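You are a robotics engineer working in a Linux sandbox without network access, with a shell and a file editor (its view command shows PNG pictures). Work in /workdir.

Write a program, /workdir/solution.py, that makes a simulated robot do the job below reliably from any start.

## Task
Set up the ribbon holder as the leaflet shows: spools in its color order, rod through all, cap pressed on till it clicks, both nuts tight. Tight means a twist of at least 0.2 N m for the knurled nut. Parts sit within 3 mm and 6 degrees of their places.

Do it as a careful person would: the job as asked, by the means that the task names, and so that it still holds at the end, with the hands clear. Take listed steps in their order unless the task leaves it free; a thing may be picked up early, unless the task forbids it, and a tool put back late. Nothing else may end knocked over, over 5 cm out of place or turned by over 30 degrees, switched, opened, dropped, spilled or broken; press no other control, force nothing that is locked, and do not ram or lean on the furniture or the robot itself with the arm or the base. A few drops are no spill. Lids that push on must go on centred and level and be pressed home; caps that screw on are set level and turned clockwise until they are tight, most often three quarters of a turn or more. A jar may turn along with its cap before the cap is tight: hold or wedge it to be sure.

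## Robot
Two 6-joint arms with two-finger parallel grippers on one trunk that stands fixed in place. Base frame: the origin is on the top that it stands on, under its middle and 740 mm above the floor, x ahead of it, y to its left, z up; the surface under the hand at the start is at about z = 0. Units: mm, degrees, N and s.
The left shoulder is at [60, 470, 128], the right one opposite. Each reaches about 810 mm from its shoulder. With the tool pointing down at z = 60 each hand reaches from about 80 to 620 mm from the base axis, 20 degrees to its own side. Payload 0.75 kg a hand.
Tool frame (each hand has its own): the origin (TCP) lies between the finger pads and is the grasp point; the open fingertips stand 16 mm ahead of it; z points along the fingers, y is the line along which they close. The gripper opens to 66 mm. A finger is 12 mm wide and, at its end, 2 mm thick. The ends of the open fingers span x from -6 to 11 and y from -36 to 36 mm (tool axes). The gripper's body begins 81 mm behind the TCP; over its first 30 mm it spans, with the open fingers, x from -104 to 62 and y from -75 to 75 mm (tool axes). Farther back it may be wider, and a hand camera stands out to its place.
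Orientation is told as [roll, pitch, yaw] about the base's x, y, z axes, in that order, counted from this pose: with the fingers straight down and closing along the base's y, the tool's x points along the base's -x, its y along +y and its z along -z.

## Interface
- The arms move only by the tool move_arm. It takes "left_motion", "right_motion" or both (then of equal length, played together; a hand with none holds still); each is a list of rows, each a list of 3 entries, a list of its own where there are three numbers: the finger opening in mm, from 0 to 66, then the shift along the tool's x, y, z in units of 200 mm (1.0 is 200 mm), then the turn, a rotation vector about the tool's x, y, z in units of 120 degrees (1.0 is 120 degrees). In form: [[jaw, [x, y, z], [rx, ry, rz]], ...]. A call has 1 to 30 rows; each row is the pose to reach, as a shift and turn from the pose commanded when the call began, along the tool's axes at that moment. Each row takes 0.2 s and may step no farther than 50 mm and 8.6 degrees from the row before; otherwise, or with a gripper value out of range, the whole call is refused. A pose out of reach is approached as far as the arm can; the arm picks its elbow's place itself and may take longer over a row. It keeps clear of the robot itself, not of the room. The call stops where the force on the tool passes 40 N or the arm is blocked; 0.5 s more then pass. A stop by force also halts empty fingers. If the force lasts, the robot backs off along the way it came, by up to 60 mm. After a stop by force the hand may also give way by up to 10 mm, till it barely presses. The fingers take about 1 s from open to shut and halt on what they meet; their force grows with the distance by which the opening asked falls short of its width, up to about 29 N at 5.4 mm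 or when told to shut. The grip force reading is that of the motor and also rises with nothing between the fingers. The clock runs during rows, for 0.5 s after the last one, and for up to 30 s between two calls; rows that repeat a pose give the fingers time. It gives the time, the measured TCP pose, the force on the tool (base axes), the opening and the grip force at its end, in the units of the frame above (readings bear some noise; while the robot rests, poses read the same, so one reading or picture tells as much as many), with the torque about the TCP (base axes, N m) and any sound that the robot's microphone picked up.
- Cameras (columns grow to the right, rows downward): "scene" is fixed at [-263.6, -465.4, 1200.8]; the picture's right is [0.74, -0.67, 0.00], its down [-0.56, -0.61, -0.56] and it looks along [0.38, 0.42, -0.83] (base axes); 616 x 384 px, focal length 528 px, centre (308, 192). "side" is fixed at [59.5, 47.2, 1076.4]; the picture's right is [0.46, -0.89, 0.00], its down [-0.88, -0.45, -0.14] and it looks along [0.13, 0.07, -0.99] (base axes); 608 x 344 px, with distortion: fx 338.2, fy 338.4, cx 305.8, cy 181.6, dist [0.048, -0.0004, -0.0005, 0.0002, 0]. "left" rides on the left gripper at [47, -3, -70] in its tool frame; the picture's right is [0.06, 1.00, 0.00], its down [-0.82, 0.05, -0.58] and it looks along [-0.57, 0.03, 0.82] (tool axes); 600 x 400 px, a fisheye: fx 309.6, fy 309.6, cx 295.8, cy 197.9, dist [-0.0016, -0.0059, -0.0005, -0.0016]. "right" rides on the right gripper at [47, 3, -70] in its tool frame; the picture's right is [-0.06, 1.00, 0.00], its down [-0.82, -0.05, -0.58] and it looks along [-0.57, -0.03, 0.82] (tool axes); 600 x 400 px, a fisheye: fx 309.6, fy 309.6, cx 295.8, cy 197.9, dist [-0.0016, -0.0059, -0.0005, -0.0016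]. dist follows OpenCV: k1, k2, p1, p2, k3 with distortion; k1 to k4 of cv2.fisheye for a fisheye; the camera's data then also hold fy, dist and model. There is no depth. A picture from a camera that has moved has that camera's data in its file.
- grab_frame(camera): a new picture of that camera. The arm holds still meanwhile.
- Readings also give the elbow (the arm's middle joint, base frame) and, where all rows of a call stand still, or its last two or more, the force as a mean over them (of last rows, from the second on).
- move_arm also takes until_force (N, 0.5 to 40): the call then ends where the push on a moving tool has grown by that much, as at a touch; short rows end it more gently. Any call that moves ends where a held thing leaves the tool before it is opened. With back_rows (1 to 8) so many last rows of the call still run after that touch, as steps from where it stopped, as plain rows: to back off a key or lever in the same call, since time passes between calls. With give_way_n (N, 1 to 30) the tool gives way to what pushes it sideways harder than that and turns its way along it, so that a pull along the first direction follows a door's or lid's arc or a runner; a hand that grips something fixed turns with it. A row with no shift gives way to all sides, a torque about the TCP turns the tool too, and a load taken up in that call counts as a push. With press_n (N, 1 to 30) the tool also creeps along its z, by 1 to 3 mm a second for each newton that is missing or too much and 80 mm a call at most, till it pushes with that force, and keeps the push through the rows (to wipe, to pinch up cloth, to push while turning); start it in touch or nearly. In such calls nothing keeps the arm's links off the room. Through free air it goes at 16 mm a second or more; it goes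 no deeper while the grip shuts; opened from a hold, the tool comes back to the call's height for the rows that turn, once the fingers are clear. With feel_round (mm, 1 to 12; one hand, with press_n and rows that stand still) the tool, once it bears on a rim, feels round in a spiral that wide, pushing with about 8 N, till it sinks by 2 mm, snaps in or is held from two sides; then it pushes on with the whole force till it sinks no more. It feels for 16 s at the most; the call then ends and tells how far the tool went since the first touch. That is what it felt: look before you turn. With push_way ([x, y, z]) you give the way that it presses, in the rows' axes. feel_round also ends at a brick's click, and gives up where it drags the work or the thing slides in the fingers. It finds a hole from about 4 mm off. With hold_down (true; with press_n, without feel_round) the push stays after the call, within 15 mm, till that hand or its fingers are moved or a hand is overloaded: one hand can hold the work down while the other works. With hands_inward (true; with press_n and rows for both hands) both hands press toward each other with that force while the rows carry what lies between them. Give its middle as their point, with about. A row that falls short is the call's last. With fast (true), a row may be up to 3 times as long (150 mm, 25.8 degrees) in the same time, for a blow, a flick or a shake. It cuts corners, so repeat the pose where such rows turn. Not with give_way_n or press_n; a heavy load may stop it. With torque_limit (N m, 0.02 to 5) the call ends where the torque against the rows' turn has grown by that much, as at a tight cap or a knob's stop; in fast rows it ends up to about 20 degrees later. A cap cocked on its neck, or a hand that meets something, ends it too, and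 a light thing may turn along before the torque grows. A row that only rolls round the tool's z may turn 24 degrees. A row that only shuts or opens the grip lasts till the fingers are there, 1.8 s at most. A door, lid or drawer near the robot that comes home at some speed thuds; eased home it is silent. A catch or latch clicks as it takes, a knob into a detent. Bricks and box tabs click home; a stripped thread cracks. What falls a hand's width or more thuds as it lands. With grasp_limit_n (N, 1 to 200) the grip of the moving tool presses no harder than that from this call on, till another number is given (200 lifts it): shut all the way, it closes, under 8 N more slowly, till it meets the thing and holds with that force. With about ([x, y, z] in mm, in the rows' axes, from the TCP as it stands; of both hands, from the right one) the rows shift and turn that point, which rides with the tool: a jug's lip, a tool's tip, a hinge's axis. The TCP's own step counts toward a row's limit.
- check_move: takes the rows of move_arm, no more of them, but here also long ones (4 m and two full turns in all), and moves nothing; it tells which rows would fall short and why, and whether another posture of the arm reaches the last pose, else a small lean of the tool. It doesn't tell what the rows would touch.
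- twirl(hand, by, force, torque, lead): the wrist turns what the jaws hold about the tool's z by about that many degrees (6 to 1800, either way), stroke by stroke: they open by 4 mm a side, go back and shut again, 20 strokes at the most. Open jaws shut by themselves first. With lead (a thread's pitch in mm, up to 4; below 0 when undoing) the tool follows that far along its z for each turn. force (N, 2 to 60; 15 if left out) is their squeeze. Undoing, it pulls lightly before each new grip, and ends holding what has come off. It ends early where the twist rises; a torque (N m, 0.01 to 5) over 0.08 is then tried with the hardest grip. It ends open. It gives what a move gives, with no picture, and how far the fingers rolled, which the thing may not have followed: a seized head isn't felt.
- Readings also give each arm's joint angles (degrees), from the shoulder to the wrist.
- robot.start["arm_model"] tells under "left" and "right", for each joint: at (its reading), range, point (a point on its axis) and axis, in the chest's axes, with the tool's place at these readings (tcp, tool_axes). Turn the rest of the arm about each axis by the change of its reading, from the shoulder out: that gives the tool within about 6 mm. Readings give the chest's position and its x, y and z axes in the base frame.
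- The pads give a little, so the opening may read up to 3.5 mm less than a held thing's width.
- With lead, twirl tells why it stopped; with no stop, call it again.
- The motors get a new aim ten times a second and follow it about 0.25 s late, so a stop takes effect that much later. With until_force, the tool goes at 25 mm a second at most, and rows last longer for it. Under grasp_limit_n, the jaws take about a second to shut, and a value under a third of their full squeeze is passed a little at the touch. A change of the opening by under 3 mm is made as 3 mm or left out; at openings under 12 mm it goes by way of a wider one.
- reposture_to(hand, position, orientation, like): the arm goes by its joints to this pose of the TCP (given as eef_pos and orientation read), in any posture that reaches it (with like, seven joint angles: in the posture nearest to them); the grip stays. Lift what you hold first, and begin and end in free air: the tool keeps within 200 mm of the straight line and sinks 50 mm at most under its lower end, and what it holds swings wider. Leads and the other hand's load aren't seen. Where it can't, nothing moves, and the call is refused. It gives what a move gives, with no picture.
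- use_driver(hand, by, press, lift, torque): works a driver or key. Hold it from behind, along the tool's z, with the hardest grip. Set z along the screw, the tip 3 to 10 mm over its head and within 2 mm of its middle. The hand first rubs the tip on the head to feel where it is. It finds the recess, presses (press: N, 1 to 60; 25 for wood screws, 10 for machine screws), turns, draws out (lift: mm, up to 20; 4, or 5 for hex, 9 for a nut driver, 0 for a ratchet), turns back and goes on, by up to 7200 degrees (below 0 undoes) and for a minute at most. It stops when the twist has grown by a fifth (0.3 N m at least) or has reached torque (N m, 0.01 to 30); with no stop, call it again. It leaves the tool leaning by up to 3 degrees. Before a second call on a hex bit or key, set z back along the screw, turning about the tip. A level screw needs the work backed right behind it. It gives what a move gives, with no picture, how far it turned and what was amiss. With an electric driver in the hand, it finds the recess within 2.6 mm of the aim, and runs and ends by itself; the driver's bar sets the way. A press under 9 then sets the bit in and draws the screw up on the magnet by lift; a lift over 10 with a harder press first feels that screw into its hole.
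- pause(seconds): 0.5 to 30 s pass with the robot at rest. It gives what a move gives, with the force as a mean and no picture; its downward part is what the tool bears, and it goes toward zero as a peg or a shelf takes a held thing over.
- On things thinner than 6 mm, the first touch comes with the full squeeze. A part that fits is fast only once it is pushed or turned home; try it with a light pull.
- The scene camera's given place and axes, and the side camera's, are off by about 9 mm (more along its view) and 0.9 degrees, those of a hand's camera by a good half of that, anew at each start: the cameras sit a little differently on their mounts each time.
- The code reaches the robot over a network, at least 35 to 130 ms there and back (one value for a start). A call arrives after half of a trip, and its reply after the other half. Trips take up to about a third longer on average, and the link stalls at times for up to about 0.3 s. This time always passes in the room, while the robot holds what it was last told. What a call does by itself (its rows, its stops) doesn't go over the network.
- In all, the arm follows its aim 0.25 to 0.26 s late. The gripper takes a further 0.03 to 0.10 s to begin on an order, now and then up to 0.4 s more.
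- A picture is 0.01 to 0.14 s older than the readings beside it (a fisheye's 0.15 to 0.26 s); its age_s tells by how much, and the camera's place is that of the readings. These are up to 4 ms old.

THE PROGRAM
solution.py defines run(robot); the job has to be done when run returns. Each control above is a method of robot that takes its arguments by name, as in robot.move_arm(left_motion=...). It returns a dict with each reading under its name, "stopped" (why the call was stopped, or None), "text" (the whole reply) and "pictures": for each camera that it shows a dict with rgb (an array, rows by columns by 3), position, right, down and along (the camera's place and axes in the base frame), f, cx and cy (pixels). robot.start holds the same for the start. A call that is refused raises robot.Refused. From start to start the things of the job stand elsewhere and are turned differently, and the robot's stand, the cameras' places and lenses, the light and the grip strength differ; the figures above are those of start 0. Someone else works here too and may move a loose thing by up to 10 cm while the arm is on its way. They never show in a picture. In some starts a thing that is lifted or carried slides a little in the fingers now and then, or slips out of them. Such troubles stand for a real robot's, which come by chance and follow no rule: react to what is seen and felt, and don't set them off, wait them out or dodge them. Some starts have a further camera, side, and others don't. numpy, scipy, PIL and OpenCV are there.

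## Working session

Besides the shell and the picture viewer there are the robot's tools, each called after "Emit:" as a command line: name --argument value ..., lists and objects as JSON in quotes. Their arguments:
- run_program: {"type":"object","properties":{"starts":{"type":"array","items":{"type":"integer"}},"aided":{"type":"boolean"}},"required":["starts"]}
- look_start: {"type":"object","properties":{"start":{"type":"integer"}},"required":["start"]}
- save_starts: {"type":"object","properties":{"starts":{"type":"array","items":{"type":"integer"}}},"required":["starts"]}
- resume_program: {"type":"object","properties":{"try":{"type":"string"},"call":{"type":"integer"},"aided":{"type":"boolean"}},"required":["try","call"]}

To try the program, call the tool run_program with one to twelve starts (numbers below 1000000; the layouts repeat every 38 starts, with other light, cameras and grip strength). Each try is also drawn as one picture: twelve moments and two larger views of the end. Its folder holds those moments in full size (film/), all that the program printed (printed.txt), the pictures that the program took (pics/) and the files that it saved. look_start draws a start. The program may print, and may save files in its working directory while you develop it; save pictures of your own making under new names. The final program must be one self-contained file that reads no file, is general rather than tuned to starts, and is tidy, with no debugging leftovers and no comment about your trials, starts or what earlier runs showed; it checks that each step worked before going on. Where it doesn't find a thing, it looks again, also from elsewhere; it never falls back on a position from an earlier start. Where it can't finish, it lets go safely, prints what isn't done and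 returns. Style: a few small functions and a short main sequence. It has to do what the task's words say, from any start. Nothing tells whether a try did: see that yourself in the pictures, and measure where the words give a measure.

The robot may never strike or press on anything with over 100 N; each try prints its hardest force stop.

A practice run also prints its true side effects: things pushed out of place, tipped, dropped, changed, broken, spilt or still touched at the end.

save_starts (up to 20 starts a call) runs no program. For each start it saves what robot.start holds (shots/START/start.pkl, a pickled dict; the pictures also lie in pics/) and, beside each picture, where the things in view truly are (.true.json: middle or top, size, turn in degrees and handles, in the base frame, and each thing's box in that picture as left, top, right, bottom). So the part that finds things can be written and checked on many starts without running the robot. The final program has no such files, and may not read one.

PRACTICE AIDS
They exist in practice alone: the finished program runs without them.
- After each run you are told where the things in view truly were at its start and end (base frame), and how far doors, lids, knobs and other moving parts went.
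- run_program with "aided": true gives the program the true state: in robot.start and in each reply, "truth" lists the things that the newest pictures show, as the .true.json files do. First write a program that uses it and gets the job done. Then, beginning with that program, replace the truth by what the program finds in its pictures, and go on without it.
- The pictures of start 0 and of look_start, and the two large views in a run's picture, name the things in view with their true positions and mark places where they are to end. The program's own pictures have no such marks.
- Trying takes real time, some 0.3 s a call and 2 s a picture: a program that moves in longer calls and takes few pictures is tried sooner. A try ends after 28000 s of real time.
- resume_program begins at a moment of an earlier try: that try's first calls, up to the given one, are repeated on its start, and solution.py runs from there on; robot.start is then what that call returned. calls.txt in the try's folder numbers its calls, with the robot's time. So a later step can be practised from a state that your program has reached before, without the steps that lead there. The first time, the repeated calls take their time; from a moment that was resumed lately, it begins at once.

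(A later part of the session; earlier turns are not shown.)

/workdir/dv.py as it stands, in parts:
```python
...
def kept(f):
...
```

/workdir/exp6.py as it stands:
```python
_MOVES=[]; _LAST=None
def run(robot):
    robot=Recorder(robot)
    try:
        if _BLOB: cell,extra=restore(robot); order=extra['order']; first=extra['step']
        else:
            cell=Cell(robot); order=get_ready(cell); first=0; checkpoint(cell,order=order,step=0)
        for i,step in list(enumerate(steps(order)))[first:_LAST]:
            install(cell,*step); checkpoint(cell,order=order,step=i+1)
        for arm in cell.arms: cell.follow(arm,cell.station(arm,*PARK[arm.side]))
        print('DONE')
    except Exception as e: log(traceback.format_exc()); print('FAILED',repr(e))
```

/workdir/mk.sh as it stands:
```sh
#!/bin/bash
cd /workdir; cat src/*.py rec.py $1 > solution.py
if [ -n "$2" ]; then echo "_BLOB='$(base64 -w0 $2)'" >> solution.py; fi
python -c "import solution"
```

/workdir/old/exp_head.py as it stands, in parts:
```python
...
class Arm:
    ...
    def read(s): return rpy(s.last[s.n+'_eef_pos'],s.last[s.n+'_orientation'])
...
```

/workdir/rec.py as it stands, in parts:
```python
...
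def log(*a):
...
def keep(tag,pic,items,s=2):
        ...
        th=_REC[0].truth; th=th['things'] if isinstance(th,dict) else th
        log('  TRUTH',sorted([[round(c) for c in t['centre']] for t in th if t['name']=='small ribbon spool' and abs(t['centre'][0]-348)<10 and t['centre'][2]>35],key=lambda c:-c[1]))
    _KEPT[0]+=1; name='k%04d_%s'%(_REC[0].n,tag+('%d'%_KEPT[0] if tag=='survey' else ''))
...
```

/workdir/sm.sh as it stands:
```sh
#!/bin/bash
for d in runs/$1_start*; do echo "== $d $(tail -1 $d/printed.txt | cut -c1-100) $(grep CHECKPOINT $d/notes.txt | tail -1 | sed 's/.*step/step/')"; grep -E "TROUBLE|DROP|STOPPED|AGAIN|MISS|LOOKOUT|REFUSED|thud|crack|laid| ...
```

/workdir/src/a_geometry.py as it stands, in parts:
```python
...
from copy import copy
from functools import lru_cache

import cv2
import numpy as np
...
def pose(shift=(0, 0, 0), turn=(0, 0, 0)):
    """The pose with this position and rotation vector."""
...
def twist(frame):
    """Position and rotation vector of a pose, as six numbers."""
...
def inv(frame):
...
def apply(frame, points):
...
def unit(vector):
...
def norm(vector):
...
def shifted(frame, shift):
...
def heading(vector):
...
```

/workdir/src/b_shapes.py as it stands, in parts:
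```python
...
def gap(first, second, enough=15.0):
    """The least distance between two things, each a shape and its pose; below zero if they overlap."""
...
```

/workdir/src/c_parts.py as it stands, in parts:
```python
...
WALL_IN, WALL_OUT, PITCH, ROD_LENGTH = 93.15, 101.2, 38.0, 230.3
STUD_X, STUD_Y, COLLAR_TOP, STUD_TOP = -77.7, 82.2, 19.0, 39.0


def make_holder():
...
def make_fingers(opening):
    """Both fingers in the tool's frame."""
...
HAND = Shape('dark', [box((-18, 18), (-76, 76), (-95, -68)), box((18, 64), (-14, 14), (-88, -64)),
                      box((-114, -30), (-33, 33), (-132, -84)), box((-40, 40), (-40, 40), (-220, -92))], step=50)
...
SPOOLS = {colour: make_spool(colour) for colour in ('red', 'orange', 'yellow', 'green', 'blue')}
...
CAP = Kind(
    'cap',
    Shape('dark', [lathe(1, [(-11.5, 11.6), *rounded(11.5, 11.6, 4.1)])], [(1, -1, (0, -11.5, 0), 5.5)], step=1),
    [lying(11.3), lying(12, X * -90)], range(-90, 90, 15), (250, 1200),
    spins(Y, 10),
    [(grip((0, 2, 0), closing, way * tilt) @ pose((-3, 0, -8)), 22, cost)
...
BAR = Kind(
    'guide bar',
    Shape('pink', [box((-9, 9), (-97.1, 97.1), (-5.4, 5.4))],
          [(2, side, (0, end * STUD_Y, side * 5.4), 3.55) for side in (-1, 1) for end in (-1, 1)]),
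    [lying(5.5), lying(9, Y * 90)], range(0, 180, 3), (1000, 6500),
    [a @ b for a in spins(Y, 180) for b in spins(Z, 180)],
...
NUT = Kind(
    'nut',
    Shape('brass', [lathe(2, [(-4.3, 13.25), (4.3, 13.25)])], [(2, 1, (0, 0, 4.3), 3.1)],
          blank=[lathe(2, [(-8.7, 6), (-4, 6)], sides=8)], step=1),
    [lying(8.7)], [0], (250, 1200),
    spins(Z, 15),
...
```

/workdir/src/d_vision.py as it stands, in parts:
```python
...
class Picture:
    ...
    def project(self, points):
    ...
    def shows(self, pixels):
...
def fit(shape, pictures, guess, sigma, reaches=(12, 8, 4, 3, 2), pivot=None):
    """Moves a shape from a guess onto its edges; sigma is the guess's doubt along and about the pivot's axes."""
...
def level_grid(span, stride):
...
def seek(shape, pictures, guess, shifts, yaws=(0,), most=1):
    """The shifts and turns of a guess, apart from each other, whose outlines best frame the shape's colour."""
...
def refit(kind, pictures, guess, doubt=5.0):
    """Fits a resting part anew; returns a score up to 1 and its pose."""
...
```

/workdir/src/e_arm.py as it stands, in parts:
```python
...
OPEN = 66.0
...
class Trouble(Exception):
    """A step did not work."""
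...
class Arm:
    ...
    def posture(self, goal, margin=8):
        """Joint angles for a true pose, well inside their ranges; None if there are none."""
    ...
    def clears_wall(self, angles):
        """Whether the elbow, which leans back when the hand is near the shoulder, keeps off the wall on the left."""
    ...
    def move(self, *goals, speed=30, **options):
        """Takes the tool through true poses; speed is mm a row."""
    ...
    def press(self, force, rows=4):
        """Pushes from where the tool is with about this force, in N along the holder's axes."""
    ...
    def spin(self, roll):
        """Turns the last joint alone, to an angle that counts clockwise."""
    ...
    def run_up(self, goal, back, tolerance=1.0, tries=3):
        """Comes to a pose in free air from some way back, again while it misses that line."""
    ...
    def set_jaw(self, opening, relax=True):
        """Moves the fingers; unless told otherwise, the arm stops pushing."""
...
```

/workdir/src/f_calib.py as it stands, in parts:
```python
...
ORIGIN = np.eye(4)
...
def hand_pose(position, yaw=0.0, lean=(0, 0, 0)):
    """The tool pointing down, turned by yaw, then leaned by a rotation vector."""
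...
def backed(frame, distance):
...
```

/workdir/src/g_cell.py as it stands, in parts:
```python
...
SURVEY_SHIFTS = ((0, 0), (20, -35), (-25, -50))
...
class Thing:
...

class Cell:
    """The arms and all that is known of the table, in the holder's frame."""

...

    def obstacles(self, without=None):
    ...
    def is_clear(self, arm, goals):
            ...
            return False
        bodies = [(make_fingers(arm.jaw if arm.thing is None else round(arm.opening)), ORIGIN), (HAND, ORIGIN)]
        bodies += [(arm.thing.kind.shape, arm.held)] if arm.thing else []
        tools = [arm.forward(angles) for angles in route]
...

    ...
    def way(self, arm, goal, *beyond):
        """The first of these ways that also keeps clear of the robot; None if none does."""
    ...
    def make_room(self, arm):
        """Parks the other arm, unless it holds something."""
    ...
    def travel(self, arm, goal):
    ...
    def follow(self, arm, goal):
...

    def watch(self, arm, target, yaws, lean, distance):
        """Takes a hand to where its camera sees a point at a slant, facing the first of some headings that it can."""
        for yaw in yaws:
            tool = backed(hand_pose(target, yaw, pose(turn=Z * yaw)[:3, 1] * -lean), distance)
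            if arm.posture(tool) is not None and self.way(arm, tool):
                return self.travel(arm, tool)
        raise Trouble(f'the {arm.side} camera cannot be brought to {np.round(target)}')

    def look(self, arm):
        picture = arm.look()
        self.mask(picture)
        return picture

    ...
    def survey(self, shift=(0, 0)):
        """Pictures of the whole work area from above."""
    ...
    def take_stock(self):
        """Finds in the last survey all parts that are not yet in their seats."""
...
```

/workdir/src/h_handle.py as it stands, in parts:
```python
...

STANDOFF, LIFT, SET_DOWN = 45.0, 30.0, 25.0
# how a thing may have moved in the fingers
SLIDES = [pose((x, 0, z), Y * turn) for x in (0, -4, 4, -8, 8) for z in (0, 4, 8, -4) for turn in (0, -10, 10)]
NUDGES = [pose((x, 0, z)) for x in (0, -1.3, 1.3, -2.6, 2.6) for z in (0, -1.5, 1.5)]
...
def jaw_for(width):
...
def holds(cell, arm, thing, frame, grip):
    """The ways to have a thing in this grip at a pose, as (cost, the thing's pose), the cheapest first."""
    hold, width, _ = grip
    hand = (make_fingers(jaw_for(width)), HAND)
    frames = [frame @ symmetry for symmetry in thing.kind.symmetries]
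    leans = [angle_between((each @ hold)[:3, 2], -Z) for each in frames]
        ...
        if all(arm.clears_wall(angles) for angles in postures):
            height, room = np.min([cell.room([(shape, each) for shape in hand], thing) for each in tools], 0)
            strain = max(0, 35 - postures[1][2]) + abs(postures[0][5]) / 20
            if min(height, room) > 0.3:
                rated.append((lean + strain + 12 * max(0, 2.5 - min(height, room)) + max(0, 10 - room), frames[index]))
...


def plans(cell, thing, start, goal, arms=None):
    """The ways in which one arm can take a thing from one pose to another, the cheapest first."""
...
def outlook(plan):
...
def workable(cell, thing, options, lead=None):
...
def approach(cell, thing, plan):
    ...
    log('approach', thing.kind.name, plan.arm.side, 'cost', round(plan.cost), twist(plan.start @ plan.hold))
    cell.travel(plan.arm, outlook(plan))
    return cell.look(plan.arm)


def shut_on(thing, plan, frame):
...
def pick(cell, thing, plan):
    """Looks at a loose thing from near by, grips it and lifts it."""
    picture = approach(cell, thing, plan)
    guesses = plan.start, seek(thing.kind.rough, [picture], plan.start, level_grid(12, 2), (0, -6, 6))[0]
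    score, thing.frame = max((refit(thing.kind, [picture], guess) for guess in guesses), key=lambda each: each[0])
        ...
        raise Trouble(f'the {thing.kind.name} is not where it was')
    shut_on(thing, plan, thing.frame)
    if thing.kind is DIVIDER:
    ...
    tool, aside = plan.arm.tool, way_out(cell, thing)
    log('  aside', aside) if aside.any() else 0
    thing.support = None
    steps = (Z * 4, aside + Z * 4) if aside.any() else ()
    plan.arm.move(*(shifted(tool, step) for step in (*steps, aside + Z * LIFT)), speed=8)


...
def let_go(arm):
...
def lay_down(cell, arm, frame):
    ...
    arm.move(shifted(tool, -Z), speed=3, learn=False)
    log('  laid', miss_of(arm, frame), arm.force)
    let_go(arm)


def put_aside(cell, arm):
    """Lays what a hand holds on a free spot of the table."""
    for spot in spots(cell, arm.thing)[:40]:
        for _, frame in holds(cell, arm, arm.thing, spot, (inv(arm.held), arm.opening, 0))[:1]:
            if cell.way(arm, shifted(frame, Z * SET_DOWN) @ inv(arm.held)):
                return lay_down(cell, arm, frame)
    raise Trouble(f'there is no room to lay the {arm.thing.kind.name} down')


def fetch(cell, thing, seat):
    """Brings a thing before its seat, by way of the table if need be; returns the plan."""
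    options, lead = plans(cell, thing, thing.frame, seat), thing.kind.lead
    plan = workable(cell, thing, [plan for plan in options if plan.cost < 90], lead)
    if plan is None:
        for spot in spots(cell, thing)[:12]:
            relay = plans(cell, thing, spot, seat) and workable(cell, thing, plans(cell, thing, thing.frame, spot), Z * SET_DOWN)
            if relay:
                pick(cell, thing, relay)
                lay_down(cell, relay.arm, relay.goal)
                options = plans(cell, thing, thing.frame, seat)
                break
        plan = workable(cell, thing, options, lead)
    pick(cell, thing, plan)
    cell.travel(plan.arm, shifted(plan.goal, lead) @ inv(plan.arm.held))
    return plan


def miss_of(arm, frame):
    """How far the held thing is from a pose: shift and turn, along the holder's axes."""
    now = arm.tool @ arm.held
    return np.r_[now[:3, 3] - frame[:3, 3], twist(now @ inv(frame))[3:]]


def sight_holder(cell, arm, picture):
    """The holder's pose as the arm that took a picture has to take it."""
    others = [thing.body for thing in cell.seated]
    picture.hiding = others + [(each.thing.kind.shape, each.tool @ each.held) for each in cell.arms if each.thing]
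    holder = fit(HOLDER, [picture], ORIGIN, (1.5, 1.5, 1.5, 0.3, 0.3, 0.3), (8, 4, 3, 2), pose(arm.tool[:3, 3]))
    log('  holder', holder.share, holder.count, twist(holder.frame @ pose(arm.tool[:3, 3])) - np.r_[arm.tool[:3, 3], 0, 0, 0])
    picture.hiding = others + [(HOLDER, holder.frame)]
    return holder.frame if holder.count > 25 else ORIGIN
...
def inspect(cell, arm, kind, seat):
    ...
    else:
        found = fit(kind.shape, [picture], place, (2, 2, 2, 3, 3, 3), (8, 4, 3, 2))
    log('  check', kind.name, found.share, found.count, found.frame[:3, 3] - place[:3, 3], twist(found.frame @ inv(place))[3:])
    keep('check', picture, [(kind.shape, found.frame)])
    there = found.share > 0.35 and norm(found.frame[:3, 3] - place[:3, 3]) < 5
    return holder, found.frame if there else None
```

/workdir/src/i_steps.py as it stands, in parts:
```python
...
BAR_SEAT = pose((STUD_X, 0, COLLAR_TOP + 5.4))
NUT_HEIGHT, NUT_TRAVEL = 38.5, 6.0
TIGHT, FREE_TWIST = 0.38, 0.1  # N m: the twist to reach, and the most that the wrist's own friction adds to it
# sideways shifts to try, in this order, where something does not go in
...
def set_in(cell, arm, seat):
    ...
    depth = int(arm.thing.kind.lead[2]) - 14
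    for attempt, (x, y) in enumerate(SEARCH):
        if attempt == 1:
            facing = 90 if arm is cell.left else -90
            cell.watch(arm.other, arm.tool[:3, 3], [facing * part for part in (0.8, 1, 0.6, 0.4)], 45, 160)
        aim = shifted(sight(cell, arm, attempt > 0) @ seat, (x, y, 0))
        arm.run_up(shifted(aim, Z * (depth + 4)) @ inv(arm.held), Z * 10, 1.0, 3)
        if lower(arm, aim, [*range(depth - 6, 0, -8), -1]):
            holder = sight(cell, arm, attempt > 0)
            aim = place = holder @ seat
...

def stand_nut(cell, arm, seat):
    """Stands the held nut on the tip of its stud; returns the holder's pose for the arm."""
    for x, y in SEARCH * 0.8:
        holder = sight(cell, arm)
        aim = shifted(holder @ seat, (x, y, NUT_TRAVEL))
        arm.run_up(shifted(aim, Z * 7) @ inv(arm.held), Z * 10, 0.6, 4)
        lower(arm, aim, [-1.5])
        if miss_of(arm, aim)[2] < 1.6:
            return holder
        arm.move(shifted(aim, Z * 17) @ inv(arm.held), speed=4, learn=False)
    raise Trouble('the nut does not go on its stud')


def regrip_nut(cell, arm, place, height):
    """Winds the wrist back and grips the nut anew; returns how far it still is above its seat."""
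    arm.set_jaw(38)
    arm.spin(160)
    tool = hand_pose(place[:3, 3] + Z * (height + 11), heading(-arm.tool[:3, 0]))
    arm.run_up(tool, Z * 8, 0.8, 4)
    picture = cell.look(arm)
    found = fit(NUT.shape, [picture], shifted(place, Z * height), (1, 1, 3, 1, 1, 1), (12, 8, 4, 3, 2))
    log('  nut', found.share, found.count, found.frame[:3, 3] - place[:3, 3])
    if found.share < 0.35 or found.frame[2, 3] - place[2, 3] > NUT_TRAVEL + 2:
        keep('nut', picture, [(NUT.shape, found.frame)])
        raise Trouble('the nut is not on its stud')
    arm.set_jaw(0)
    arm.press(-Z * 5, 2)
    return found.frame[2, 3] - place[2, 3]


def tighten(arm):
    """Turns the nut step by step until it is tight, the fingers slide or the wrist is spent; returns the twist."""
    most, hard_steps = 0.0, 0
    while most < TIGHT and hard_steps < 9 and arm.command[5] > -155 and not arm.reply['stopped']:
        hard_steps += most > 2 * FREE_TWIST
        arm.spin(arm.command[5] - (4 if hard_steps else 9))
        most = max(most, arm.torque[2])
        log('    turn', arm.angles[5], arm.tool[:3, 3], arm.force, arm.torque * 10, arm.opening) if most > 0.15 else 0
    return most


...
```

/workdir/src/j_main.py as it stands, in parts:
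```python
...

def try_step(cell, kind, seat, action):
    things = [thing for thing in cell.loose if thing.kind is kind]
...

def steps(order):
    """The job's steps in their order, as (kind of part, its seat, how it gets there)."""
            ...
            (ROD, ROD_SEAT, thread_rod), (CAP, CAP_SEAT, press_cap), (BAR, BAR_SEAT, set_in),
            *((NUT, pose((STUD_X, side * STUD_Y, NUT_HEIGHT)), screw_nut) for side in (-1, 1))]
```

```bash
cd /workdir && cat > ed.py <<'E'
def sub(f,a,b):
    s=open('/workdir/src/'+f).read(); assert s.count(a)==1,(f,s.count(a),a); open('/workdir/src/'+f,'w').write(s.replace(a,b))
def cut(f,a,b,new):
    """replace from the start of a up to (not including) b"""
    s=open('/workdir/src/'+f).read(); assert s.count(a)==1,(f,s.count(a),a); i=s.index(a); j=s.index(b,i+1) if b else len(s)
    open('/workdir/src/'+f,'w').write(s[:i]+new+s[j:])
E
python - <<'E'
from ed import *
sub('a_geometry.py','from functools import lru_cache\n','from functools import lru_cache\nfrom itertools import product\n')
cut('g_cell.py','    def watch(self','    def look(self','''    def watch(self, arm, target, yaws, lean, distance):
        """Takes a hand to where its camera sees a point at a slant, clear of the other hand as that goes down."""
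        others = [(HAND, shifted(arm.other.tool, -Z * drop)) for drop in (0, 30, 60)]
        for more, yaw in product((0, 30, 60), yaws):
            tool = backed(hand_pose(target, yaw, pose(turn=Z * yaw)[:3, 1] * -lean), distance + more)
            room = min(gap(body, other, 30) for body in hand_at(tool, OPEN) for other in others)
            if room > 20 and arm.posture(tool) is not None and self.way(arm, tool):
                return self.travel(arm, tool)
        raise Trouble(f'the {arm.side} camera cannot be brought to {np.round(target)}')

''')
sub('g_cell.py','''class Cell:''','''def hand_at(tool, opening):
    return [(make_fingers(opening), tool), (HAND, tool)]


class Cell:''')
sub('g_cell.py','''        bodies = [(make_fingers(arm.jaw if arm.thing is None else round(arm.opening)), ORIGIN), (HAND, ORIGIN)]
''','''        bodies = hand_at(ORIGIN, arm.jaw if arm.thing is None else round(arm.opening))
''')
sub('h_handle.py','''    hand = (make_fingers(jaw_for(width)), HAND)
''','')
sub('h_handle.py','''cell.room([(shape, each) for shape in hand], thing) for each in tools], 0)''','''cell.room(hand_at(each, jaw_for(width)), thing) for each in tools], 0)''')
sub('h_handle.py','''if min(height, room) > 0.3:''','''if height > 0.3 and room > 1.5:''')
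sub('h_handle.py','''    cell.travel(plan.arm, outlook(plan))
    return cell.look(plan.arm)
''','''    tool = outlook(plan)
    plan.arm.jaw = OPEN if cell.room(hand_at(tool, OPEN), thing)[1] > 6 else float(jaw_for(plan.width))
    cell.travel(plan.arm, tool)
    return cell.look(plan.arm)


def find_again(thing, picture, expected):
    """Corrects a loose thing's pose by a picture from near by."""
    guesses = expected, seek(thing.kind.rough, [picture], expected, level_grid(12, 2), (0, -6, 6))[0]
    score, thing.frame = max((refit(thing.kind, [picture], guess) for guess in guesses), key=lambda each: each[0])
    log('  seen', score, thing.frame[:3, 3] - expected[:3, 3], twist(thing.frame @ inv(expected))[3:])
    keep('seen', picture, [thing.body])
    if score < 0.12:
        raise Trouble(f'the {thing.kind.name} is not where it was')
''')
cut('h_handle.py','    picture = approach(cell, thing, plan)\n','    shut_on(thing, plan, thing.frame)','''    find_again(thing, approach(cell, thing, plan), plan.start)
''')
sub('h_handle.py','''    log('  aside', aside) if aside.any() else 0
    thing.support = None
''','''    log('  aside', aside)
    cell.loose.remove(thing)
    thing.support = None
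''')
sub('h_handle.py','''    log('  laid', miss_of(arm, frame), arm.force)
    let_go(arm)
''','''    log('  laid', miss_of(arm, frame), arm.force)
    cell.loose.append(let_go(arm))
''')
cut('h_handle.py','def put_aside','def miss_of','''def put_aside(cell, arm):
    """Lays what a hand holds on a free spot of the table, from as low as the fingertips allow."""
    for rise, spot in product((0, 3, 6, 12), spots(cell, arm.thing)[:30]):
        for _, frame in holds(cell, arm, arm.thing, shifted(spot, Z * rise), (inv(arm.held), arm.opening, 0))[:1]:
            if cell.way(arm, shifted(frame, Z * SET_DOWN) @ inv(arm.held)):
                return lay_down(cell, arm, frame)
    raise Trouble(f'there is no room to lay the {arm.thing.kind.name} down')


def way_to_room(cell, thing):
    """The level shift that takes a thing into the open without pushing others."""
    def room(shift):
        return min(gap((thing.kind.shape, shifted(thing.frame, shift)), other, 30) for other in cell.obstacles(thing))

    least = min(room(0 * X) - 1, 3)
    shifts = sorted(level_grid(60, 10), key=lambda shift: norm(shift) / 5 - room(shift))
    return next(shift for shift in shifts if all(room(shift * part) > least for part in (0.1, 0.25, 0.5, 0.75)))


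def drag(cell, thing):
    """Slides a thing that the fingers cannot get round into the open, with the shut fingertips on its top."""
    shift, start = way_to_room(cell, thing), thing.frame
    corners = apply(start, thing.kind.shape.corners)
    top = np.r_[corners[:, :2].mean(0), corners[:, 2].max()]
    arms = sorted(cell.arms, key=lambda arm: norm(arm.shoulder - top)) if shift.any() and not thing.support else ()
    for lean, arm, turn in product((0, 15, 30), arms, (0, 30, -30, 60, -60, 90, -90, 120, -120)):
        tool = hand_pose(top, heading(top - arm.shoulder) + turn, np.cross(Z, unit(shift)) * lean) @ pose(-FINGERTIP)
        tools = shifted(tool, Z * STANDOFF), tool, shifted(tool, shift), shifted(tool, shift + Z * STANDOFF)
        if all(arm.clears_wall(arm.posture(each)) and cell.room(hand_at(each, 0), thing)[1] > 5 for each in tools):
            cell.make_room(arm)
            if cell.way(arm, *tools):
                log('DRAG', thing.kind.name, arm.side, twist(tool), shift)
                arm.jaw = 0.0
                cell.follow(arm, tools[0])
                find_again(thing, cell.look(arm), start)
                tool = shifted(tool, thing.frame[:3, 3] - start[:3, 3])
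                arm.move(shifted(tool, Z * 10), shifted(tool, -Z * 5), speed=5, learn=False)
                log('  on top', twist(inv(tool) @ arm.tool), arm.force)
                arm.move(shifted(tool, shift - Z * 5), speed=3, learn=False)
                log('  dragged', twist(inv(tool) @ arm.tool), arm.force)
                thing.frame = shifted(thing.frame, (arm.tool[:3, 3] - tool[:3, 3]) * [1, 1, 0])
                arm.move(shifted(arm.tool, Z * STANDOFF), speed=10)
                return arm.set_jaw(OPEN)


def choose(cell, thing, seat):
    """A plan that takes a thing to its seat, if need be after laying it down elsewhere; None if there is none."""
    options, lead = plans(cell, thing, thing.frame, seat), thing.kind.lead
    plan = workable(cell, thing, [plan for plan in options if plan.cost < 90], lead)
    if plan:
        return plan
    for spot in spots(cell, thing)[:12]:
        there = plans(cell, thing, thing.frame, spot)
        relay = there and plans(cell, thing, spot, seat) and workable(cell, thing, there, Z * SET_DOWN)
        if relay:
            pick(cell, thing, relay)
            lay_down(cell, relay.arm, relay.goal)
            options = plans(cell, thing, thing.frame, seat)
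            break
    return workable(cell, thing, options, lead)


def fetch(cell, thing, seat):
    """Brings a thing before its seat; returns the plan."""
    plan = choose(cell, thing, seat)
    if plan is None:
        drag(cell, thing)
        plan = choose(cell, thing, seat)
    pick(cell, thing, plan)
    cell.travel(plan.arm, shifted(plan.goal, thing.kind.lead) @ inv(plan.arm.held))
    return plan


''')
sub('h_handle.py','STANDOFF, LIFT, SET_DOWN = 45.0, 30.0, 25.0\n','STANDOFF, LIFT, SET_DOWN = 45.0, 30.0, 25.0\nFINGERTIP = np.array([3.0, 0.0, 15.9])\n')
sub('h_handle.py','''    else:
        found = fit(kind.shape, [picture], place, (2, 2, 2, 3, 3, 3), (8, 4, 3, 2))
''','''    else:
        place = shifted(place, Z * (kind is NUT) * NUT_TRAVEL / 2)
        found = fit(kind.shape, [picture], place, (2, 2, 2, 3, 3, 3), (8, 4, 3, 2))
''')
sub('h_handle.py','there = found.share > 0.35 and','there = found.share > 0.35 and found.count > 20 and')
sub('i_steps.py','NUT_HEIGHT, NUT_TRAVEL = 38.5, 6.0\n','')
sub('c_parts.py','STUD_TOP = -77.7, 82.2, 19.0, 39.0\n','STUD_TOP = -77.7, 82.2, 19.0, 39.0\nNUT_HEIGHT, NUT_TRAVEL = 38.5, 6.0\n')
sub('i_steps.py','''    for attempt, (x, y) in enumerate(SEARCH):
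        if attempt == 1:
''','''    for attempt, (x, y) in enumerate(SEARCH):
        watched = attempt > 0 and arm.thing.kind is not BAR
        if watched and attempt == 1:
''')
sub('i_steps.py','shifted(sight(cell, arm, attempt > 0) @ seat','shifted(sight(cell, arm, watched) @ seat')
sub('i_steps.py','holder = sight(cell, arm, attempt > 0)','holder = sight(cell, arm, watched)')
cut('i_steps.py','def stand_nut',None,'''def stand_nut(cell, arm, seat):
    """Stands the held nut on the tip of its stud."""
    for x, y in SEARCH[:6] * 0.8:
        aim = shifted(sight(cell, arm) @ seat, (x, y, NUT_TRAVEL))
        arm.run_up(shifted(aim, Z * 7) @ inv(arm.held), Z * 10, 0.6, 4)
        lower(arm, aim, [-1.5])
        if miss_of(arm, aim)[2] < 1.6:
            return
        arm.move(shifted(aim, Z * 17) @ inv(arm.held), speed=4, learn=False)
    raise Trouble('the nut does not go on its stud')


def over_nut(arm, place, height):
    """The tool's pose in line with a stud, turned as it is now."""
    return hand_pose(place[:3, 3] + Z * (height + 11), heading(-arm.tool[:3, 0]))


def regrip_nut(cell, arm, place, height):
    """Winds the wrist back and grips the nut anew; returns how far it still is above its seat."""
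    arm.set_jaw(38)
    arm.spin(-STROKE)
    arm.run_up(over_nut(arm, place, height), Z * 8, 0.8, 4)
    picture = cell.look(arm)
    found = fit(NUT.shape, [picture], shifted(place, Z * height), (1, 1, 3, 1, 1, 1), (12, 8, 4, 3, 2))
    log('  nut', found.share, found.count, found.frame[:3, 3] - place[:3, 3])
    if found.share < 0.35 or found.frame[2, 3] - place[2, 3] > NUT_TRAVEL + 2:
        keep('nut', picture, [(NUT.shape, found.frame)])
        raise Trouble('the nut is not on its stud')
    arm.set_jaw(0)
    arm.press(-Z * 5, 2)
    return found.frame[2, 3] - place[2, 3]


def tighten(arm):
    """Turns the nut step by step until it is tight, the fingers slide or the wrist is spent; returns the twist."""
    most, hard_steps, roll = 0.0, 0, -STROKE
    while most < TIGHT and hard_steps < 9 and roll < STROKE - 5 and not arm.reply['stopped']:
        hard_steps += most > 2 * FREE_TWIST
        roll += 4 if hard_steps else 9
        arm.spin(roll)
        most = max(most, arm.torque[2])
        log('    turn', roll, arm.tool[:3, 3], arm.force, arm.torque * 10, arm.opening) if most > 0.15 else 0
    return most


def screw_nut(cell, arm, place, height):
    """Runs the nut that stands so high over its place down the stud and tightens it."""
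    arm.move(over_nut(arm, place, STANDOFF))
    twists = []
    for _ in range(16):
        height = regrip_nut(cell, arm, place, height)
        if height > 1.6:
            arm.spin(STROKE)
            height -= 0.9
        else:
            twists.append(tighten(arm))
            log('  twists', twists)
            if twists[-1] >= TIGHT or sum(twist > 0.2 + FREE_TWIST for twist in twists) > 1:
                arm.set_jaw(38)
                arm.spin(0)
                return let_go(arm)
            height = max(0.0, height - 0.8)
    raise Trouble('the nut does not get tight')
''')
sub('i_steps.py','TIGHT, FREE_TWIST =','STROKE = 160  # degrees that the wrist rolls either way\nTIGHT, FREE_TWIST =')
cut('j_main.py','def try_step','def steps','''def put_in(cell, kind, seat, action):
    """Takes a loose part to its seat and leaves it there; returns the plan."""
    things = [thing for thing in cell.loose if thing.kind is kind]
    if not things:
        raise Trouble(f'no {kind.name} is to be seen')
    plan = fetch(cell, max(things, key=lambda each: norm(each.frame[:3, 3] - cell.left.shoulder)), seat)
    action(cell, plan.arm, plan.goal)
    let_go(plan.arm)
    return plan


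def secure(cell, kind, seat, action, plan):
    """Checks a part in its seat, sets it anew while it is off centre or has not clicked, and tightens a nut."""
    arm, thing = plan.arm, Thing(kind, plan.goal)
    for tries_left in (2, 1, 0):
        holder, frame = inspect(cell, arm, kind, plan.goal)
        if frame is None:
            raise Trouble(f'the {kind.name} is not in its seat')
        miss = (inv(holder) @ frame)[:3, 3] - seat[:3, 3]
        if not (kind in SPOOLS.values() and abs(miss[1]) > 1.3 and tries_left or kind is CAP and not arm.snapped):
            break
        log('AGAIN')
        shut_on(thing, plan, frame)
        arm.move(shifted(arm.tool, kind.lead), speed=6)
        action(cell, arm, plan.goal)
        let_go(arm)
    else:
        raise Trouble('the cap does not stay on')
    if kind is NUT:
        screw_nut(cell, arm, holder @ seat, miss[2])
    cell.seated.append(Thing(kind, plan.goal))


def recover(cell, kind, seat, shift):
    """Frees the hands and looks at a seat; returns a plan for the part if it is there, else looks over the table."""
    free_hands(cell)
    thing = Thing(kind, seat)
    plan = workable(cell, thing, plans(cell, thing, seat, seat))
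    if plan:
        cell.travel(plan.arm, backed(plan.goal @ plan.hold, STANDOFF))
        if inspect(cell, plan.arm, kind, plan.goal)[1] is not None:
            return plan
    cell.survey(shift)
    cell.take_stock()
    return None


def install(cell, kind, seat, action):
    """Gets a part into its seat, starting anew after a mishap."""
    for shift in (None, *SURVEY_SHIFTS * 2):
        try:
            plan = shift and recover(cell, kind, seat, shift) or put_in(cell, kind, seat, action)
            return secure(cell, kind, seat, action, plan)
        except Trouble as trouble:
            log('TROUBLE', trouble)
            problem = trouble
    raise problem


''')
sub('j_main.py','NUT_HEIGHT)), screw_nut)','NUT_HEIGHT)), stand_nut)')
E
grep -h " check " runs/03[56]_*/notes.txt | sed 's/.*check //; s/\[.*//; s/[a-z]* spool/spool/; s/guide bar/bar/' | awk '{n[$1]++; if(!($1 in a)||$2<a[$1])a[$1]=$2; if(!($1 in b)||$3<b[$1])b[$1]=$3} END{for(k in n)print k,n[k],a[k],b[k]}'
sed -i 's/TROUBLE|DROP/TROUBLE|DRAG|DROP/' sm.sh; ./mk.sh exp6.py runs/036_start20/ck0416.pkl; grep -n "_REC\[0\].truth" rec.py | cut -c1-100
```

```text
rod 18 0.87 36
divider 72 0.88 43
cap 19 0.0 0
nut 23 0.7 71
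spool 103 0.43 95
bar 14 0.98 72
29:    if tag=='check' and _REC[0].truth:
30:        th=_REC[0].truth; th=th['things'] if isinstance(th,dict) else th
34:    pickle.dump(dict(data=pic.data,frame=pic.frame,gain=np.median(pic.rgb[::9,::9].reshape(-1,3)/
```

```bash
cd /workdir && grep " check cap" runs/03[56]_*/notes.txt | cut -c1-120 | sort -k5 | head -4; sed -i "s/if tag=='check' and _REC\[0\].truth:/if tag!='survey' and _REC[0].truth:/" rec.py && sed -i "s/sorted(\[\[round(c) for c in t\['centre'\]\] for t in th if t\['name'\]=='small ribbon spool'/sorted([[round(c,1) for c in t['centre']] for t in th if t['name']=='small ribbon spool'/" rec.py && ./mk.sh exp6.py runs/036_start20/ck0416.pkl
```

```text
runs/035_start10/notes.txt: 590   check cap 0.0 0 [-0. -0.  0.] [ 0.  0. -0.]
runs/035_start7/notes.txt: 567   check cap 0.6 58 [-0.1  1.  -0.6] [-0.3 -0.4  0.9]
runs/036_start13/notes.txt: 566   check cap 0.62 60 [-0.8  1.1 -0.7] [ 0.1  0.1 -0.3]
runs/036_start11/notes.txt: 517   check cap 0.64 61 [-0.4  1.  -0.9] [0.5 0.2 0.5]
```

Emit:
resume_program --try "036_start20" --call 416 --aided true

```text
start 20: the program ran to its end; ended at 1305 s after 474 calls; force stops 0; side effects: none; picture: runs/037_start20/film.png
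truly, at the start (base frame, mm): spool divider middle [205.0, 436.0, 27.0], turned -69.0 degrees; spool divider middle [217.0, 404.0, 27.0], turned -69.0 degrees; spool divider middle [230.0, 372.0, 27.0], turned -69.0 degrees; spool divider middle [242.0, 341.0, 27.0], turned -69.0 degrees; small ribbon spool middle [209.0, -86.0, 33.0], turned -155.0 degrees; small ribbon spool middle [138.0, 63.0, 33.0], turned -155.0 degrees; small ribbon spool middle [233.0, -136.0, 33.0], turned -155.0 degrees; small ribbon spool middle [162.0, 13.0, 33.0], turned -155.0 degrees; small ribbon spool middle [186.0, -36.0, 33.0], turned -155.0 degrees; spool rod middle [428.0, -110.0, 22.0], turned -171.0 degrees; guide bar middle [407.0, 138.0, 6.0], turned -90.0 degrees; rod cap middle [431.0, 356.0, 11.0], turned 175.0 degrees; knurled nut middle [217.0, 198.0, 7.0], turned 114.0 degrees; knurled nut middle [479.0, 351.0, 7.0], turned 19.0 degrees; globe collar middle [418.0, -445.0, 8.0], turned -90.0 degrees; globe middle [268.0, -440.0, 45.0], turned -90.0 degrees
truly, at the end (base frame, mm): spool divider middle [348.0, 217.0, 34.0], turned -90.0 degrees; spool divider middle [348.0, 179.0, 34.0], turned -90.0 degrees; spool divider middle [347.0, 141.0, 34.0], turned -90.0 degrees; spool divider middle [348.0, 103.0, 34.0], turned -90.0 degrees; small ribbon spool middle [350.0, 235.0, 40.0], turned 180.0 degrees; small ribbon spool middle [349.0, 197.0, 40.0], turned -180.0 degrees; small ribbon spool middle [349.0, 160.0, 40.0], turned 180.0 degrees; small ribbon spool middle [349.0, 121.0, 40.0], turned -180.0 degrees; small ribbon spool middle [350.0, 84.0, 40.0], turned 180.0 degrees; spool rod middle [347.0, 156.0, 39.0], turned 180.0 degrees; guide bar middle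 [271.0, 160.0, 25.0], turned -90.0 degrees; rod cap middle [348.0, 274.0, 39.0], turned 176.0 degrees; knurled nut middle [270.0, 242.0, 37.0], turned 52.0 degrees; knurled nut middle [270.0, 78.0, 37.0], turned -95.0 degrees; globe middle [268.0, -440.0, 45.0], turned -90.0 degrees; divider block middle [233.0, 365.0, 8.0], turned -70.0 degrees
DONE
```

```bash
cd /workdir; cat runs/037_start20/notes.txt | grep -vE "holder|run up|going|  turn " | sed 's/  */ /g' | cut -c1-170 | head -120
```

```text
 419 approach rod right cost 63 [ 99.8 -377.1 26.7 -123.3 104.7 27. ]
 423 seen 0.57 [-0.3 0.4 1.6] [ 0.3 0. -0.1]
 423 TRUTH [[350.0, 235.0, 40.0], [349.0, 197.0, 40.0], [349.0, 160.0, 40.0], [349.0, 121.0, 40.0], [350.0, 84.0, 40.0]]
 426 closed 20.7 [-0.2 0.1 -0.4 -0.1 0.1 0.2] [ 2. 0.8 -0.6] 24.8
 426 aside [0. 0. 0.]
 436 sight 0.83 357 [-0.4 -0.3 0.5 -0.1 0.4 -0.1] watched
 436 TRUTH [[350.0, 235.0, 40.0], [349.0, 197.0, 40.0], [349.0, 160.0, 40.0], [349.0, 121.0, 40.0], [350.0, 84.0, 40.0]]
 436 TRUTH [[350.0, 235.0, 40.0], [349.0, 197.0, 40.0], [349.0, 160.0, 40.0], [349.0, 121.0, 40.0], [350.0, 84.0, 40.0]]
 441 sight 0.85 389 [-0.1 -0.2 -0. 0.1 0. -0.1] watched
 441 TRUTH [[350.0, 235.0, 40.0], [349.0, 197.0, 40.0], [349.0, 160.0, 40.0], [349.0, 121.0, 40.0], [350.0, 84.0, 40.0]]
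 441 TRUTH [[350.0, 235.0, 40.0], [349.0, 197.0, 40.0], [349.0, 160.0, 40.0], [349.0, 121.0, 40.0], [350.0, 84.0, 40.0]]
 444 feed -95.2 [-1.3 0. -0.7 -0.1 0.2 -0. ] [-4.3 -5.1 1.1]
 445 feed -87.2 [ 0.2 -0.2 -0.3 -0.1 0. -0.1] [-4.6 -4.9 0. ]
 448 feed -67 [ 0.3 -0.1 -0.3 -0.1 0.1 -0.1] [-5.2 -6. 0.4]
 449 feed -53 [-0.2 -0.1 -0.6 -0.2 -0. -0.1] [-5.9 -5.5 -0.3]
 450 feed -46 [-1.1 -0.6 0.1 -0.1 -0. -0.2] [-4.1 -5.6 0. ]
 451 feed -29 [-1.1 -0.3 0.3 -0.2 0.1 -0.2] [-4.8 -5.8 -0.4]
 452 feed -15 [-0.8 -0.7 0. -0.2 0.2 -0.1] [-5.3 -5.7 -0.3]
 453 feed -8 [-0.8 -0.5 0.3 -0.3 0.2 -0. ] [-4.3 -5.8 -0.4]
 454 feed 9 [-0.8 -0.6 0.1 -0.4 0.3 -0. ] [-5. -5.2 0.2]
 455 feed 23 [-0.8 -0.4 0.5 -0.4 0.3 0. ] [-4.9 -6.8 -0.2]
 456 feed 30 [-0.7 0.2 0.5 0. 0.3 0.1] [-4.5 -6.8 0.6]
 457 feed 47 [-0.6 -0.4 0.2 -0.1 0.2 0.2] [-4.6 -7.4 0. ]
 458 feed 61 [-0.9 -0.7 0.9 -0.3 0.1 0.1] [-5. -7.4 0.2]
 459 feed 68 [-0.8 -0.4 0.9 -0.2 0.1 0.2] [-4.2 -8.4 0.8]
 460 feed 85.15 [-0.8 -0.5 1.4 -0.2 0.1 0.2] [-4.5 -7.6 1.1]
 461 feed 99.15 [-0.5 -0.7 1.6 -0.2 0.2 0.3] [-5.5 -9.5 0.5]
 462 feed 106.15 [ 0.1 -0.5 2.1 0.1 0.1 0.2] [-5.9 -9.7 1.1]
 463 feed 119.2 [-0.8 -0.5 1.4 0.1 -0. 0.1] [ -5.3 -10.4 0.5]
 468 check rod 0.91 49 [ 0.1 -2. -1.4] [ 0.4 -0.2 1. ]
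 468 TRUTH [[350.0, 235.0, 40.0], [349.0, 197.0, 40.0], [349.0, 160.0, 40.0], [349.0, 121.0, 40.0], [350.0, 84.0, 40.0]]
 468 CHECKPOINT {'order': ['red', 'orange', 'yellow', 'green', 'blue'], 'step': 10} real 479 clock 712.8
 471 approach cap left cost 64 [ 83.9 198.5 19.5 124.4 103.4 -27.6]
 475 seen 0.63 [0.3 1.6 0.6] [ 0. 0. -0.8]
 475 TRUTH [[350.0, 235.0, 40.0], [349.0, 197.0, 40.0], [349.0, 160.0, 40.0], [349.0, 121.0, 40.0], [350.0, 84.0, 40.0]]
 478 closed 21.6 [ 0.1 -0.2 -0.3 -0.1 -0.2 -0.2] [ 2.3 -0.2 -0.9] 25.5
 478 aside [0. 0. 0.]
 482 approach rod right cost 67 [ -0. -112.8 46.6 -113.4 113.4 25.1]
 490 closed 20.7 [-0.2 -0.7 0.2 0.1 -0. 0. ] [1.8 2.5 0.4] 25.4
 492 sight 0.81 43 [ 0.3 0.2 0.2 -0.1 0.3 0. ] 
 492 TRUTH [[350.0, 235.0, 40.0], [349.0, 197.0, 40.0], [349.0, 160.0, 40.0], [349.0, 121.0, 40.0], [350.0, 84.0, 40.0]]
 495 cap on [ 0.5 10. 0.4 -0. -0.3 0. ] [-5.4 4. 1.1]
 498 cap 8 [ 0.8 3.4 -0.3 0.2 -0.3 -0.1] [-2.7 11. -1.3] other [ -0.4 -111.7 48.1] [ -1. -15.9 -6. ]
 500 cap 12 [ 1.2 3.5 -0.2 0.2 -0.5 -0.3] [ 2.1 11.8 1.1] other [ -0.3 -111.5 48. ] [ 2.5 -17.5 -4. ]
 502 TEXT move_arm heard: snap
 502 cap 16 [ 0.8 3.1 -0.2 0.2 -0.3 -0.1] [ 0. 17.2 1.3] other [ -0.3 -111.1 48.1] [ 2.1 -21.5 -4.2]
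 514 check cap 0.74 73 [-0.2 1.4 -0.4] [-0.7 -0.4 1.4]
 514 TRUTH [[350.0, 235.0, 40.0], [349.0, 197.0, 40.0], [349.0, 160.0, 40.0], [349.0, 121.0, 40.0], [350.0, 84.0, 40.0]]
 514 CHECKPOINT {'order': ['red', 'orange', 'yellow', 'green', 'blue'], 'step': 11} real 548 clock 784.6
 517 DRAG guide bar left [ 61.9 -23.4 26.3 20.7 178.8 0. ] [30. 0. 0.]
 521 seen 0.49 [-0.2 1.1 -0.7] [ 0. 0.1 -0. ]
 521 TRUTH [[350.0, 235.0, 40.0], [349.0, 197.0, 40.0], [349.0, 160.0, 40.0], [349.0, 121.0, 40.0], [350.0, 84.0, 40.0]]
 522 on top [-1.3 0. -0.6 -0.1 -0. -0.1] [-0.5 -0.6 16.3]
 523 dragged [-29.6 4.3 -0.4 0.1 -0.3 0.2] [-9.3 7.3 6.4]
 526 approach guide bar left cost 4 [ 88.3 -44.1 17.7 -127.8 -126.7 0.1]
 530 seen 0.96 [-7.5 -0.6 0.4] [ 0. 0. -0.]
 530 TRUTH [[350.0, 235.0, 40.0], [349.0, 197.0, 40.0], [349.0, 160.0, 40.0], [349.0, 121.0, 40.0], [350.0, 84.0, 40.0]]
 533 closed 16.8 [-0. -0.5 -0.4 -0.1 -0.1 0.1] [ 2.9 -2.8 0.4] 24.8
 533 aside [0. 0. 0.]
 538 sight 1.0 122 [-0.4 0.3 0.4 -0. 0.1 0.1] 
 538 TRUTH [[350.0, 235.0, 40.0], [349.0, 197.0, 40.0], [349.0, 160.0, 40.0], [349.0, 121.0, 40.0], [350.0, 84.0, 40.0]]
 544 sight 0.99 109 [ 0.6 -0. -0.4 0. 0.2 -0. ] 
 544 TRUTH [[350.0, 235.0, 40.0], [349.0, 197.0, 40.0], [349.0, 160.0, 40.0], [349.0, 121.0, 40.0], [350.0, 84.0, 40.0]]
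 544 down [ 0.2 0.1 0. 0. 0.1 -0.1] [ 1.2 -1.1 11.1]
 549 check guide bar 1.0 140 [0.2 0.3 0.4] [-0.1 0.4 -0.2]
 549 TRUTH [[350.0, 235.0, 40.0], [349.0, 197.0, 40.0], [349.0, 160.0, 40.0], [349.0, 121.0, 40.0], [350.0, 84.0, 40.0]]
 549 CHECKPOINT {'order': ['red', 'orange', 'yellow', 'green', 'blue'], 'step': 12} real 649 clock 870.7
 550 approach nut left cost 3 [133.2 190.7 18.6 -1.9 180. -0. ]
 554 seen 0.55 [-0.5 0.8 0.1] [ 0. -0. -2.6]
 554 TRUTH [[350.0, 235.0, 40.0], [349.0, 197.0, 40.0], [349.0, 160.0, 40.0], [349.0, 121.0, 40.0], [350.0, 84.0, 40.0]]
 557 closed 25.5 [-0.7 -0.1 -1.5 0.2 -0. 0.3] [-0.1 0.9 0.3] 24.4
 557 aside [0. 0. 0.]
 562 sight 0.66 55 [-1.5 0.4 1.2 0. 2.3 0.2] 
 562 TRUTH [[350.0, 235.0, 40.0], [349.0, 197.0, 40.0], [349.0, 160.0, 40.0], [349.0, 121.0, 40.0], [350.0, 84.0, 40.0]]
 569 check nut 0.76 78 [-0.5 -0.6 1.2] [-0.5 0.1 -0. ]
 569 TRUTH [[350.0, 235.0, 40.0], [349.0, 197.0, 40.0], [349.0, 160.0, 40.0], [349.0, 121.0, 40.0], [350.0, 84.0, 40.0]]
 575 nut 0.73 80 [-1.3 0.9 4.5]
 583 nut 0.75 82 [-1.4 0.7 4. ]
 593 nut 0.74 81 [-1.3 0.7 2.9]
 601 nut 0.68 75 [-1.2 0.9 2. ]
 609 nut 0.71 78 [-1.4 0.9 1.1]
 646 twists [np.float64(0.1)]
 652 nut 0.7 77 [-1.4 1. 0.1]
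 689 twists [np.float64(0.1), np.float64(0.09)]
 694 nut 0.65 71 [-1.2 1. -0.6]
 732 twists [np.float64(0.1), np.float64(0.09), np.float64(0.38)]
 737 CHECKPOINT {'order': ['red', 'orange', 'yellow', 'green', 'blue'], 'step': 13} real 866 clock 1107.2
 738 approach nut left cost 4 [-129.1 35.8 18.5 70.5 165.6 0. ]
 742 seen 0.56 [-0.5 0.6 -0.7] [-0. 0. 2.]
 742 TRUTH [[350.0, 235.0, 40.0], [349.0, 197.0, 40.0], [349.0, 160.0, 40.0], [349.0, 121.0, 40.0], [350.0, 84.0, 40.0]]
 745 closed 25.8 [-0.9 -0.4 -0.2 0. -0.2 -0.1] [-0.3 -0.6 -0.8] 25.0
 745 aside [0. 0. 0.]
 750 sight 0.65 53 [-0.9 0.4 0.1 -0.1 2.2 -0. ] 
 750 TRUTH [[350.0, 235.0, 40.0], [349.0, 197.0, 40.0], [349.0, 160.0, 40.0], [349.0, 121.0, 40.0], [350.0, 84.0, 40.0]]
 757 check nut 0.8 83 [-0.6 -0.2 1.7] [-0.7 -0. 0.3]
 757 TRUTH [[350.0, 235.0, 40.0], [349.0, 197.0, 40.0], [349.0, 160.0, 40.0], [349.0, 121.0, 40.0], [350.0, 84.0, 40.0]]
 763 nut 0.56 60 [-1. 0.1 5.4]
 771 nut 0.68 73 [-1. -0.4 4.6]
 779 nut 0.65 69 [-0.8 -0.3 3.7]
 787 nut 0.63 67 [-0.9 -0.2 2.8]
 795 nut 0.62 67 [-0.9 -0.3 2.1]
 803 nut 0.67 71 [-0.9 -0.3 1.3]
 840 twists [np.float64(0.1)]
 845 nut 0.68 72 [-0.9 -0.2 0.3]
 881 twists [np.float64(0.1), np.float64(0.44)]
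 886 CHECKPOINT {'order': ['red', 'orange', 'yellow', 'green', 'blue'], 'step': 14} real 1033 clock 1300.6
```

```bash
cd /workdir && for d in runs/03[0256]_start*; do echo -n "$d: "; grep " feed " $d/notes.txt | sed 's/\[/ /g; s/\]/ /g' | awk '{ if ($5<-3.2) printf "%s(x%s z%s) ", $3,$4,$6; if ($3=="85.15") l=$4" "$6} END{print "| n",NR, "last", l}'; done | grep -v "n 0"; python - <<'E'
import re,glob,numpy as np,collections
o=collections.defaultdict(list)
for d in glob.glob('/workdir/runs/03[56]_start*'):
    for l in open(d+'/notes.txt'):
        m=re.search(r'approach .* (left|right) cost',l)
        if m: side=m.group(1)
        m=re.search(r'check \w+ spool \S+ \d+ \[(.*?)\]',l)
        if m: o[side].append(np.array(m.group(1).split(),float))
for k,v in o.items(): print(k,len(v),np.mean(v,0).round(2),np.std(v,0).round(2),np.min(v,0),np.max(v,0))
E
cat > t72.py <<'E'
from dv import *
ims=[]
for f in sorted(glob.glob('runs/036_start2[01]/k0113_survey*.pkl')):
    p,_=kept(f); cell=pickle.load(open(f.split('k0113')[0]+'ck0113.pkl','rb'))
    for n,T,s in cell['loose']:
        if 'spool' in n:
            d=p.frame[:3,3]-T[:3,3]; c=p.project(T[:3,3])
            if 45<c[0]<555 and 45<c[1]<355 and p.shows(c[None,None]).all(): ims.append((abs(unit(d)@T[:3,1])/np.linalg.norm(d)**.5,cv2.resize(np.clip(p.rgb*170,0,255).astype(np.uint8)[int(c[1])-45:int(c[1])+45,int(c[0])-45:int(c[0])+45],None,fx=3,fy=3,interpolation=cv2.INTER_CUBIC)))
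ims.sort(key=lambda x:-x[0]); save('v/a.png',grid([i for _,i in ims[:8]],4))
E
python t72.py
```

```text
runs/030_start2: | n 18 last -0.1 -0.5
runs/030_start3: | n 18 last -0.8 -0.9
runs/030_start4: | n 18 last -0.7 0.2
runs/030_start6: | n 18 last -0.3 -0.3
runs/032_start0: | n 18 last -0.8 -0.6
runs/035_start1: | n 18 last 0.1 -0.2
runs/035_start10: | n 18 last -0.5 -0.5
runs/035_start19: | n 18 last -0.3 -0.3
runs/035_start27: | n 18 last -0. -0.7
runs/035_start5: | n 18 last -1. -0.2
runs/035_start7: | n 18 last 0.2 -0.1
runs/035_start8: | n 18 last -0.5 -0.7
runs/035_start9: | n 18 last -1.5 0.6
runs/036_start11: | n 18 last -1.2 -0.5
runs/036_start13: | n 18 last 0. -0.6
runs/036_start14: | n 18 last -0.2 -0.4
runs/036_start16: | n 18 last -1.2 -0.9
runs/036_start17: | n 18 last -0.6 -0.3
runs/036_start18: | n 18 last -1.2 -0.5
runs/036_start19: | n 18 last -0.3 0.9
runs/036_start20: 106.15(x0.1 z1.1) 106.15(x0.2 z0.7) 106.15(x-0.3 z1.1) | n 27 last -0.6 0.
runs/036_start21: | n 18 last -0. -0.3
runs/036_start22: | n 18 last -0.4 -0.9
left 93 [ 0.7  -0.45  0.66] [1.14 0.87 0.19] [-2.  -3.   0.2] [2.2 1.5 1.1]
right 10 [-1.18 -0.19  0.79] [1.1  0.98 0.12] [-2.2 -2.1  0.6] [1.1 1.4 1. ]
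```

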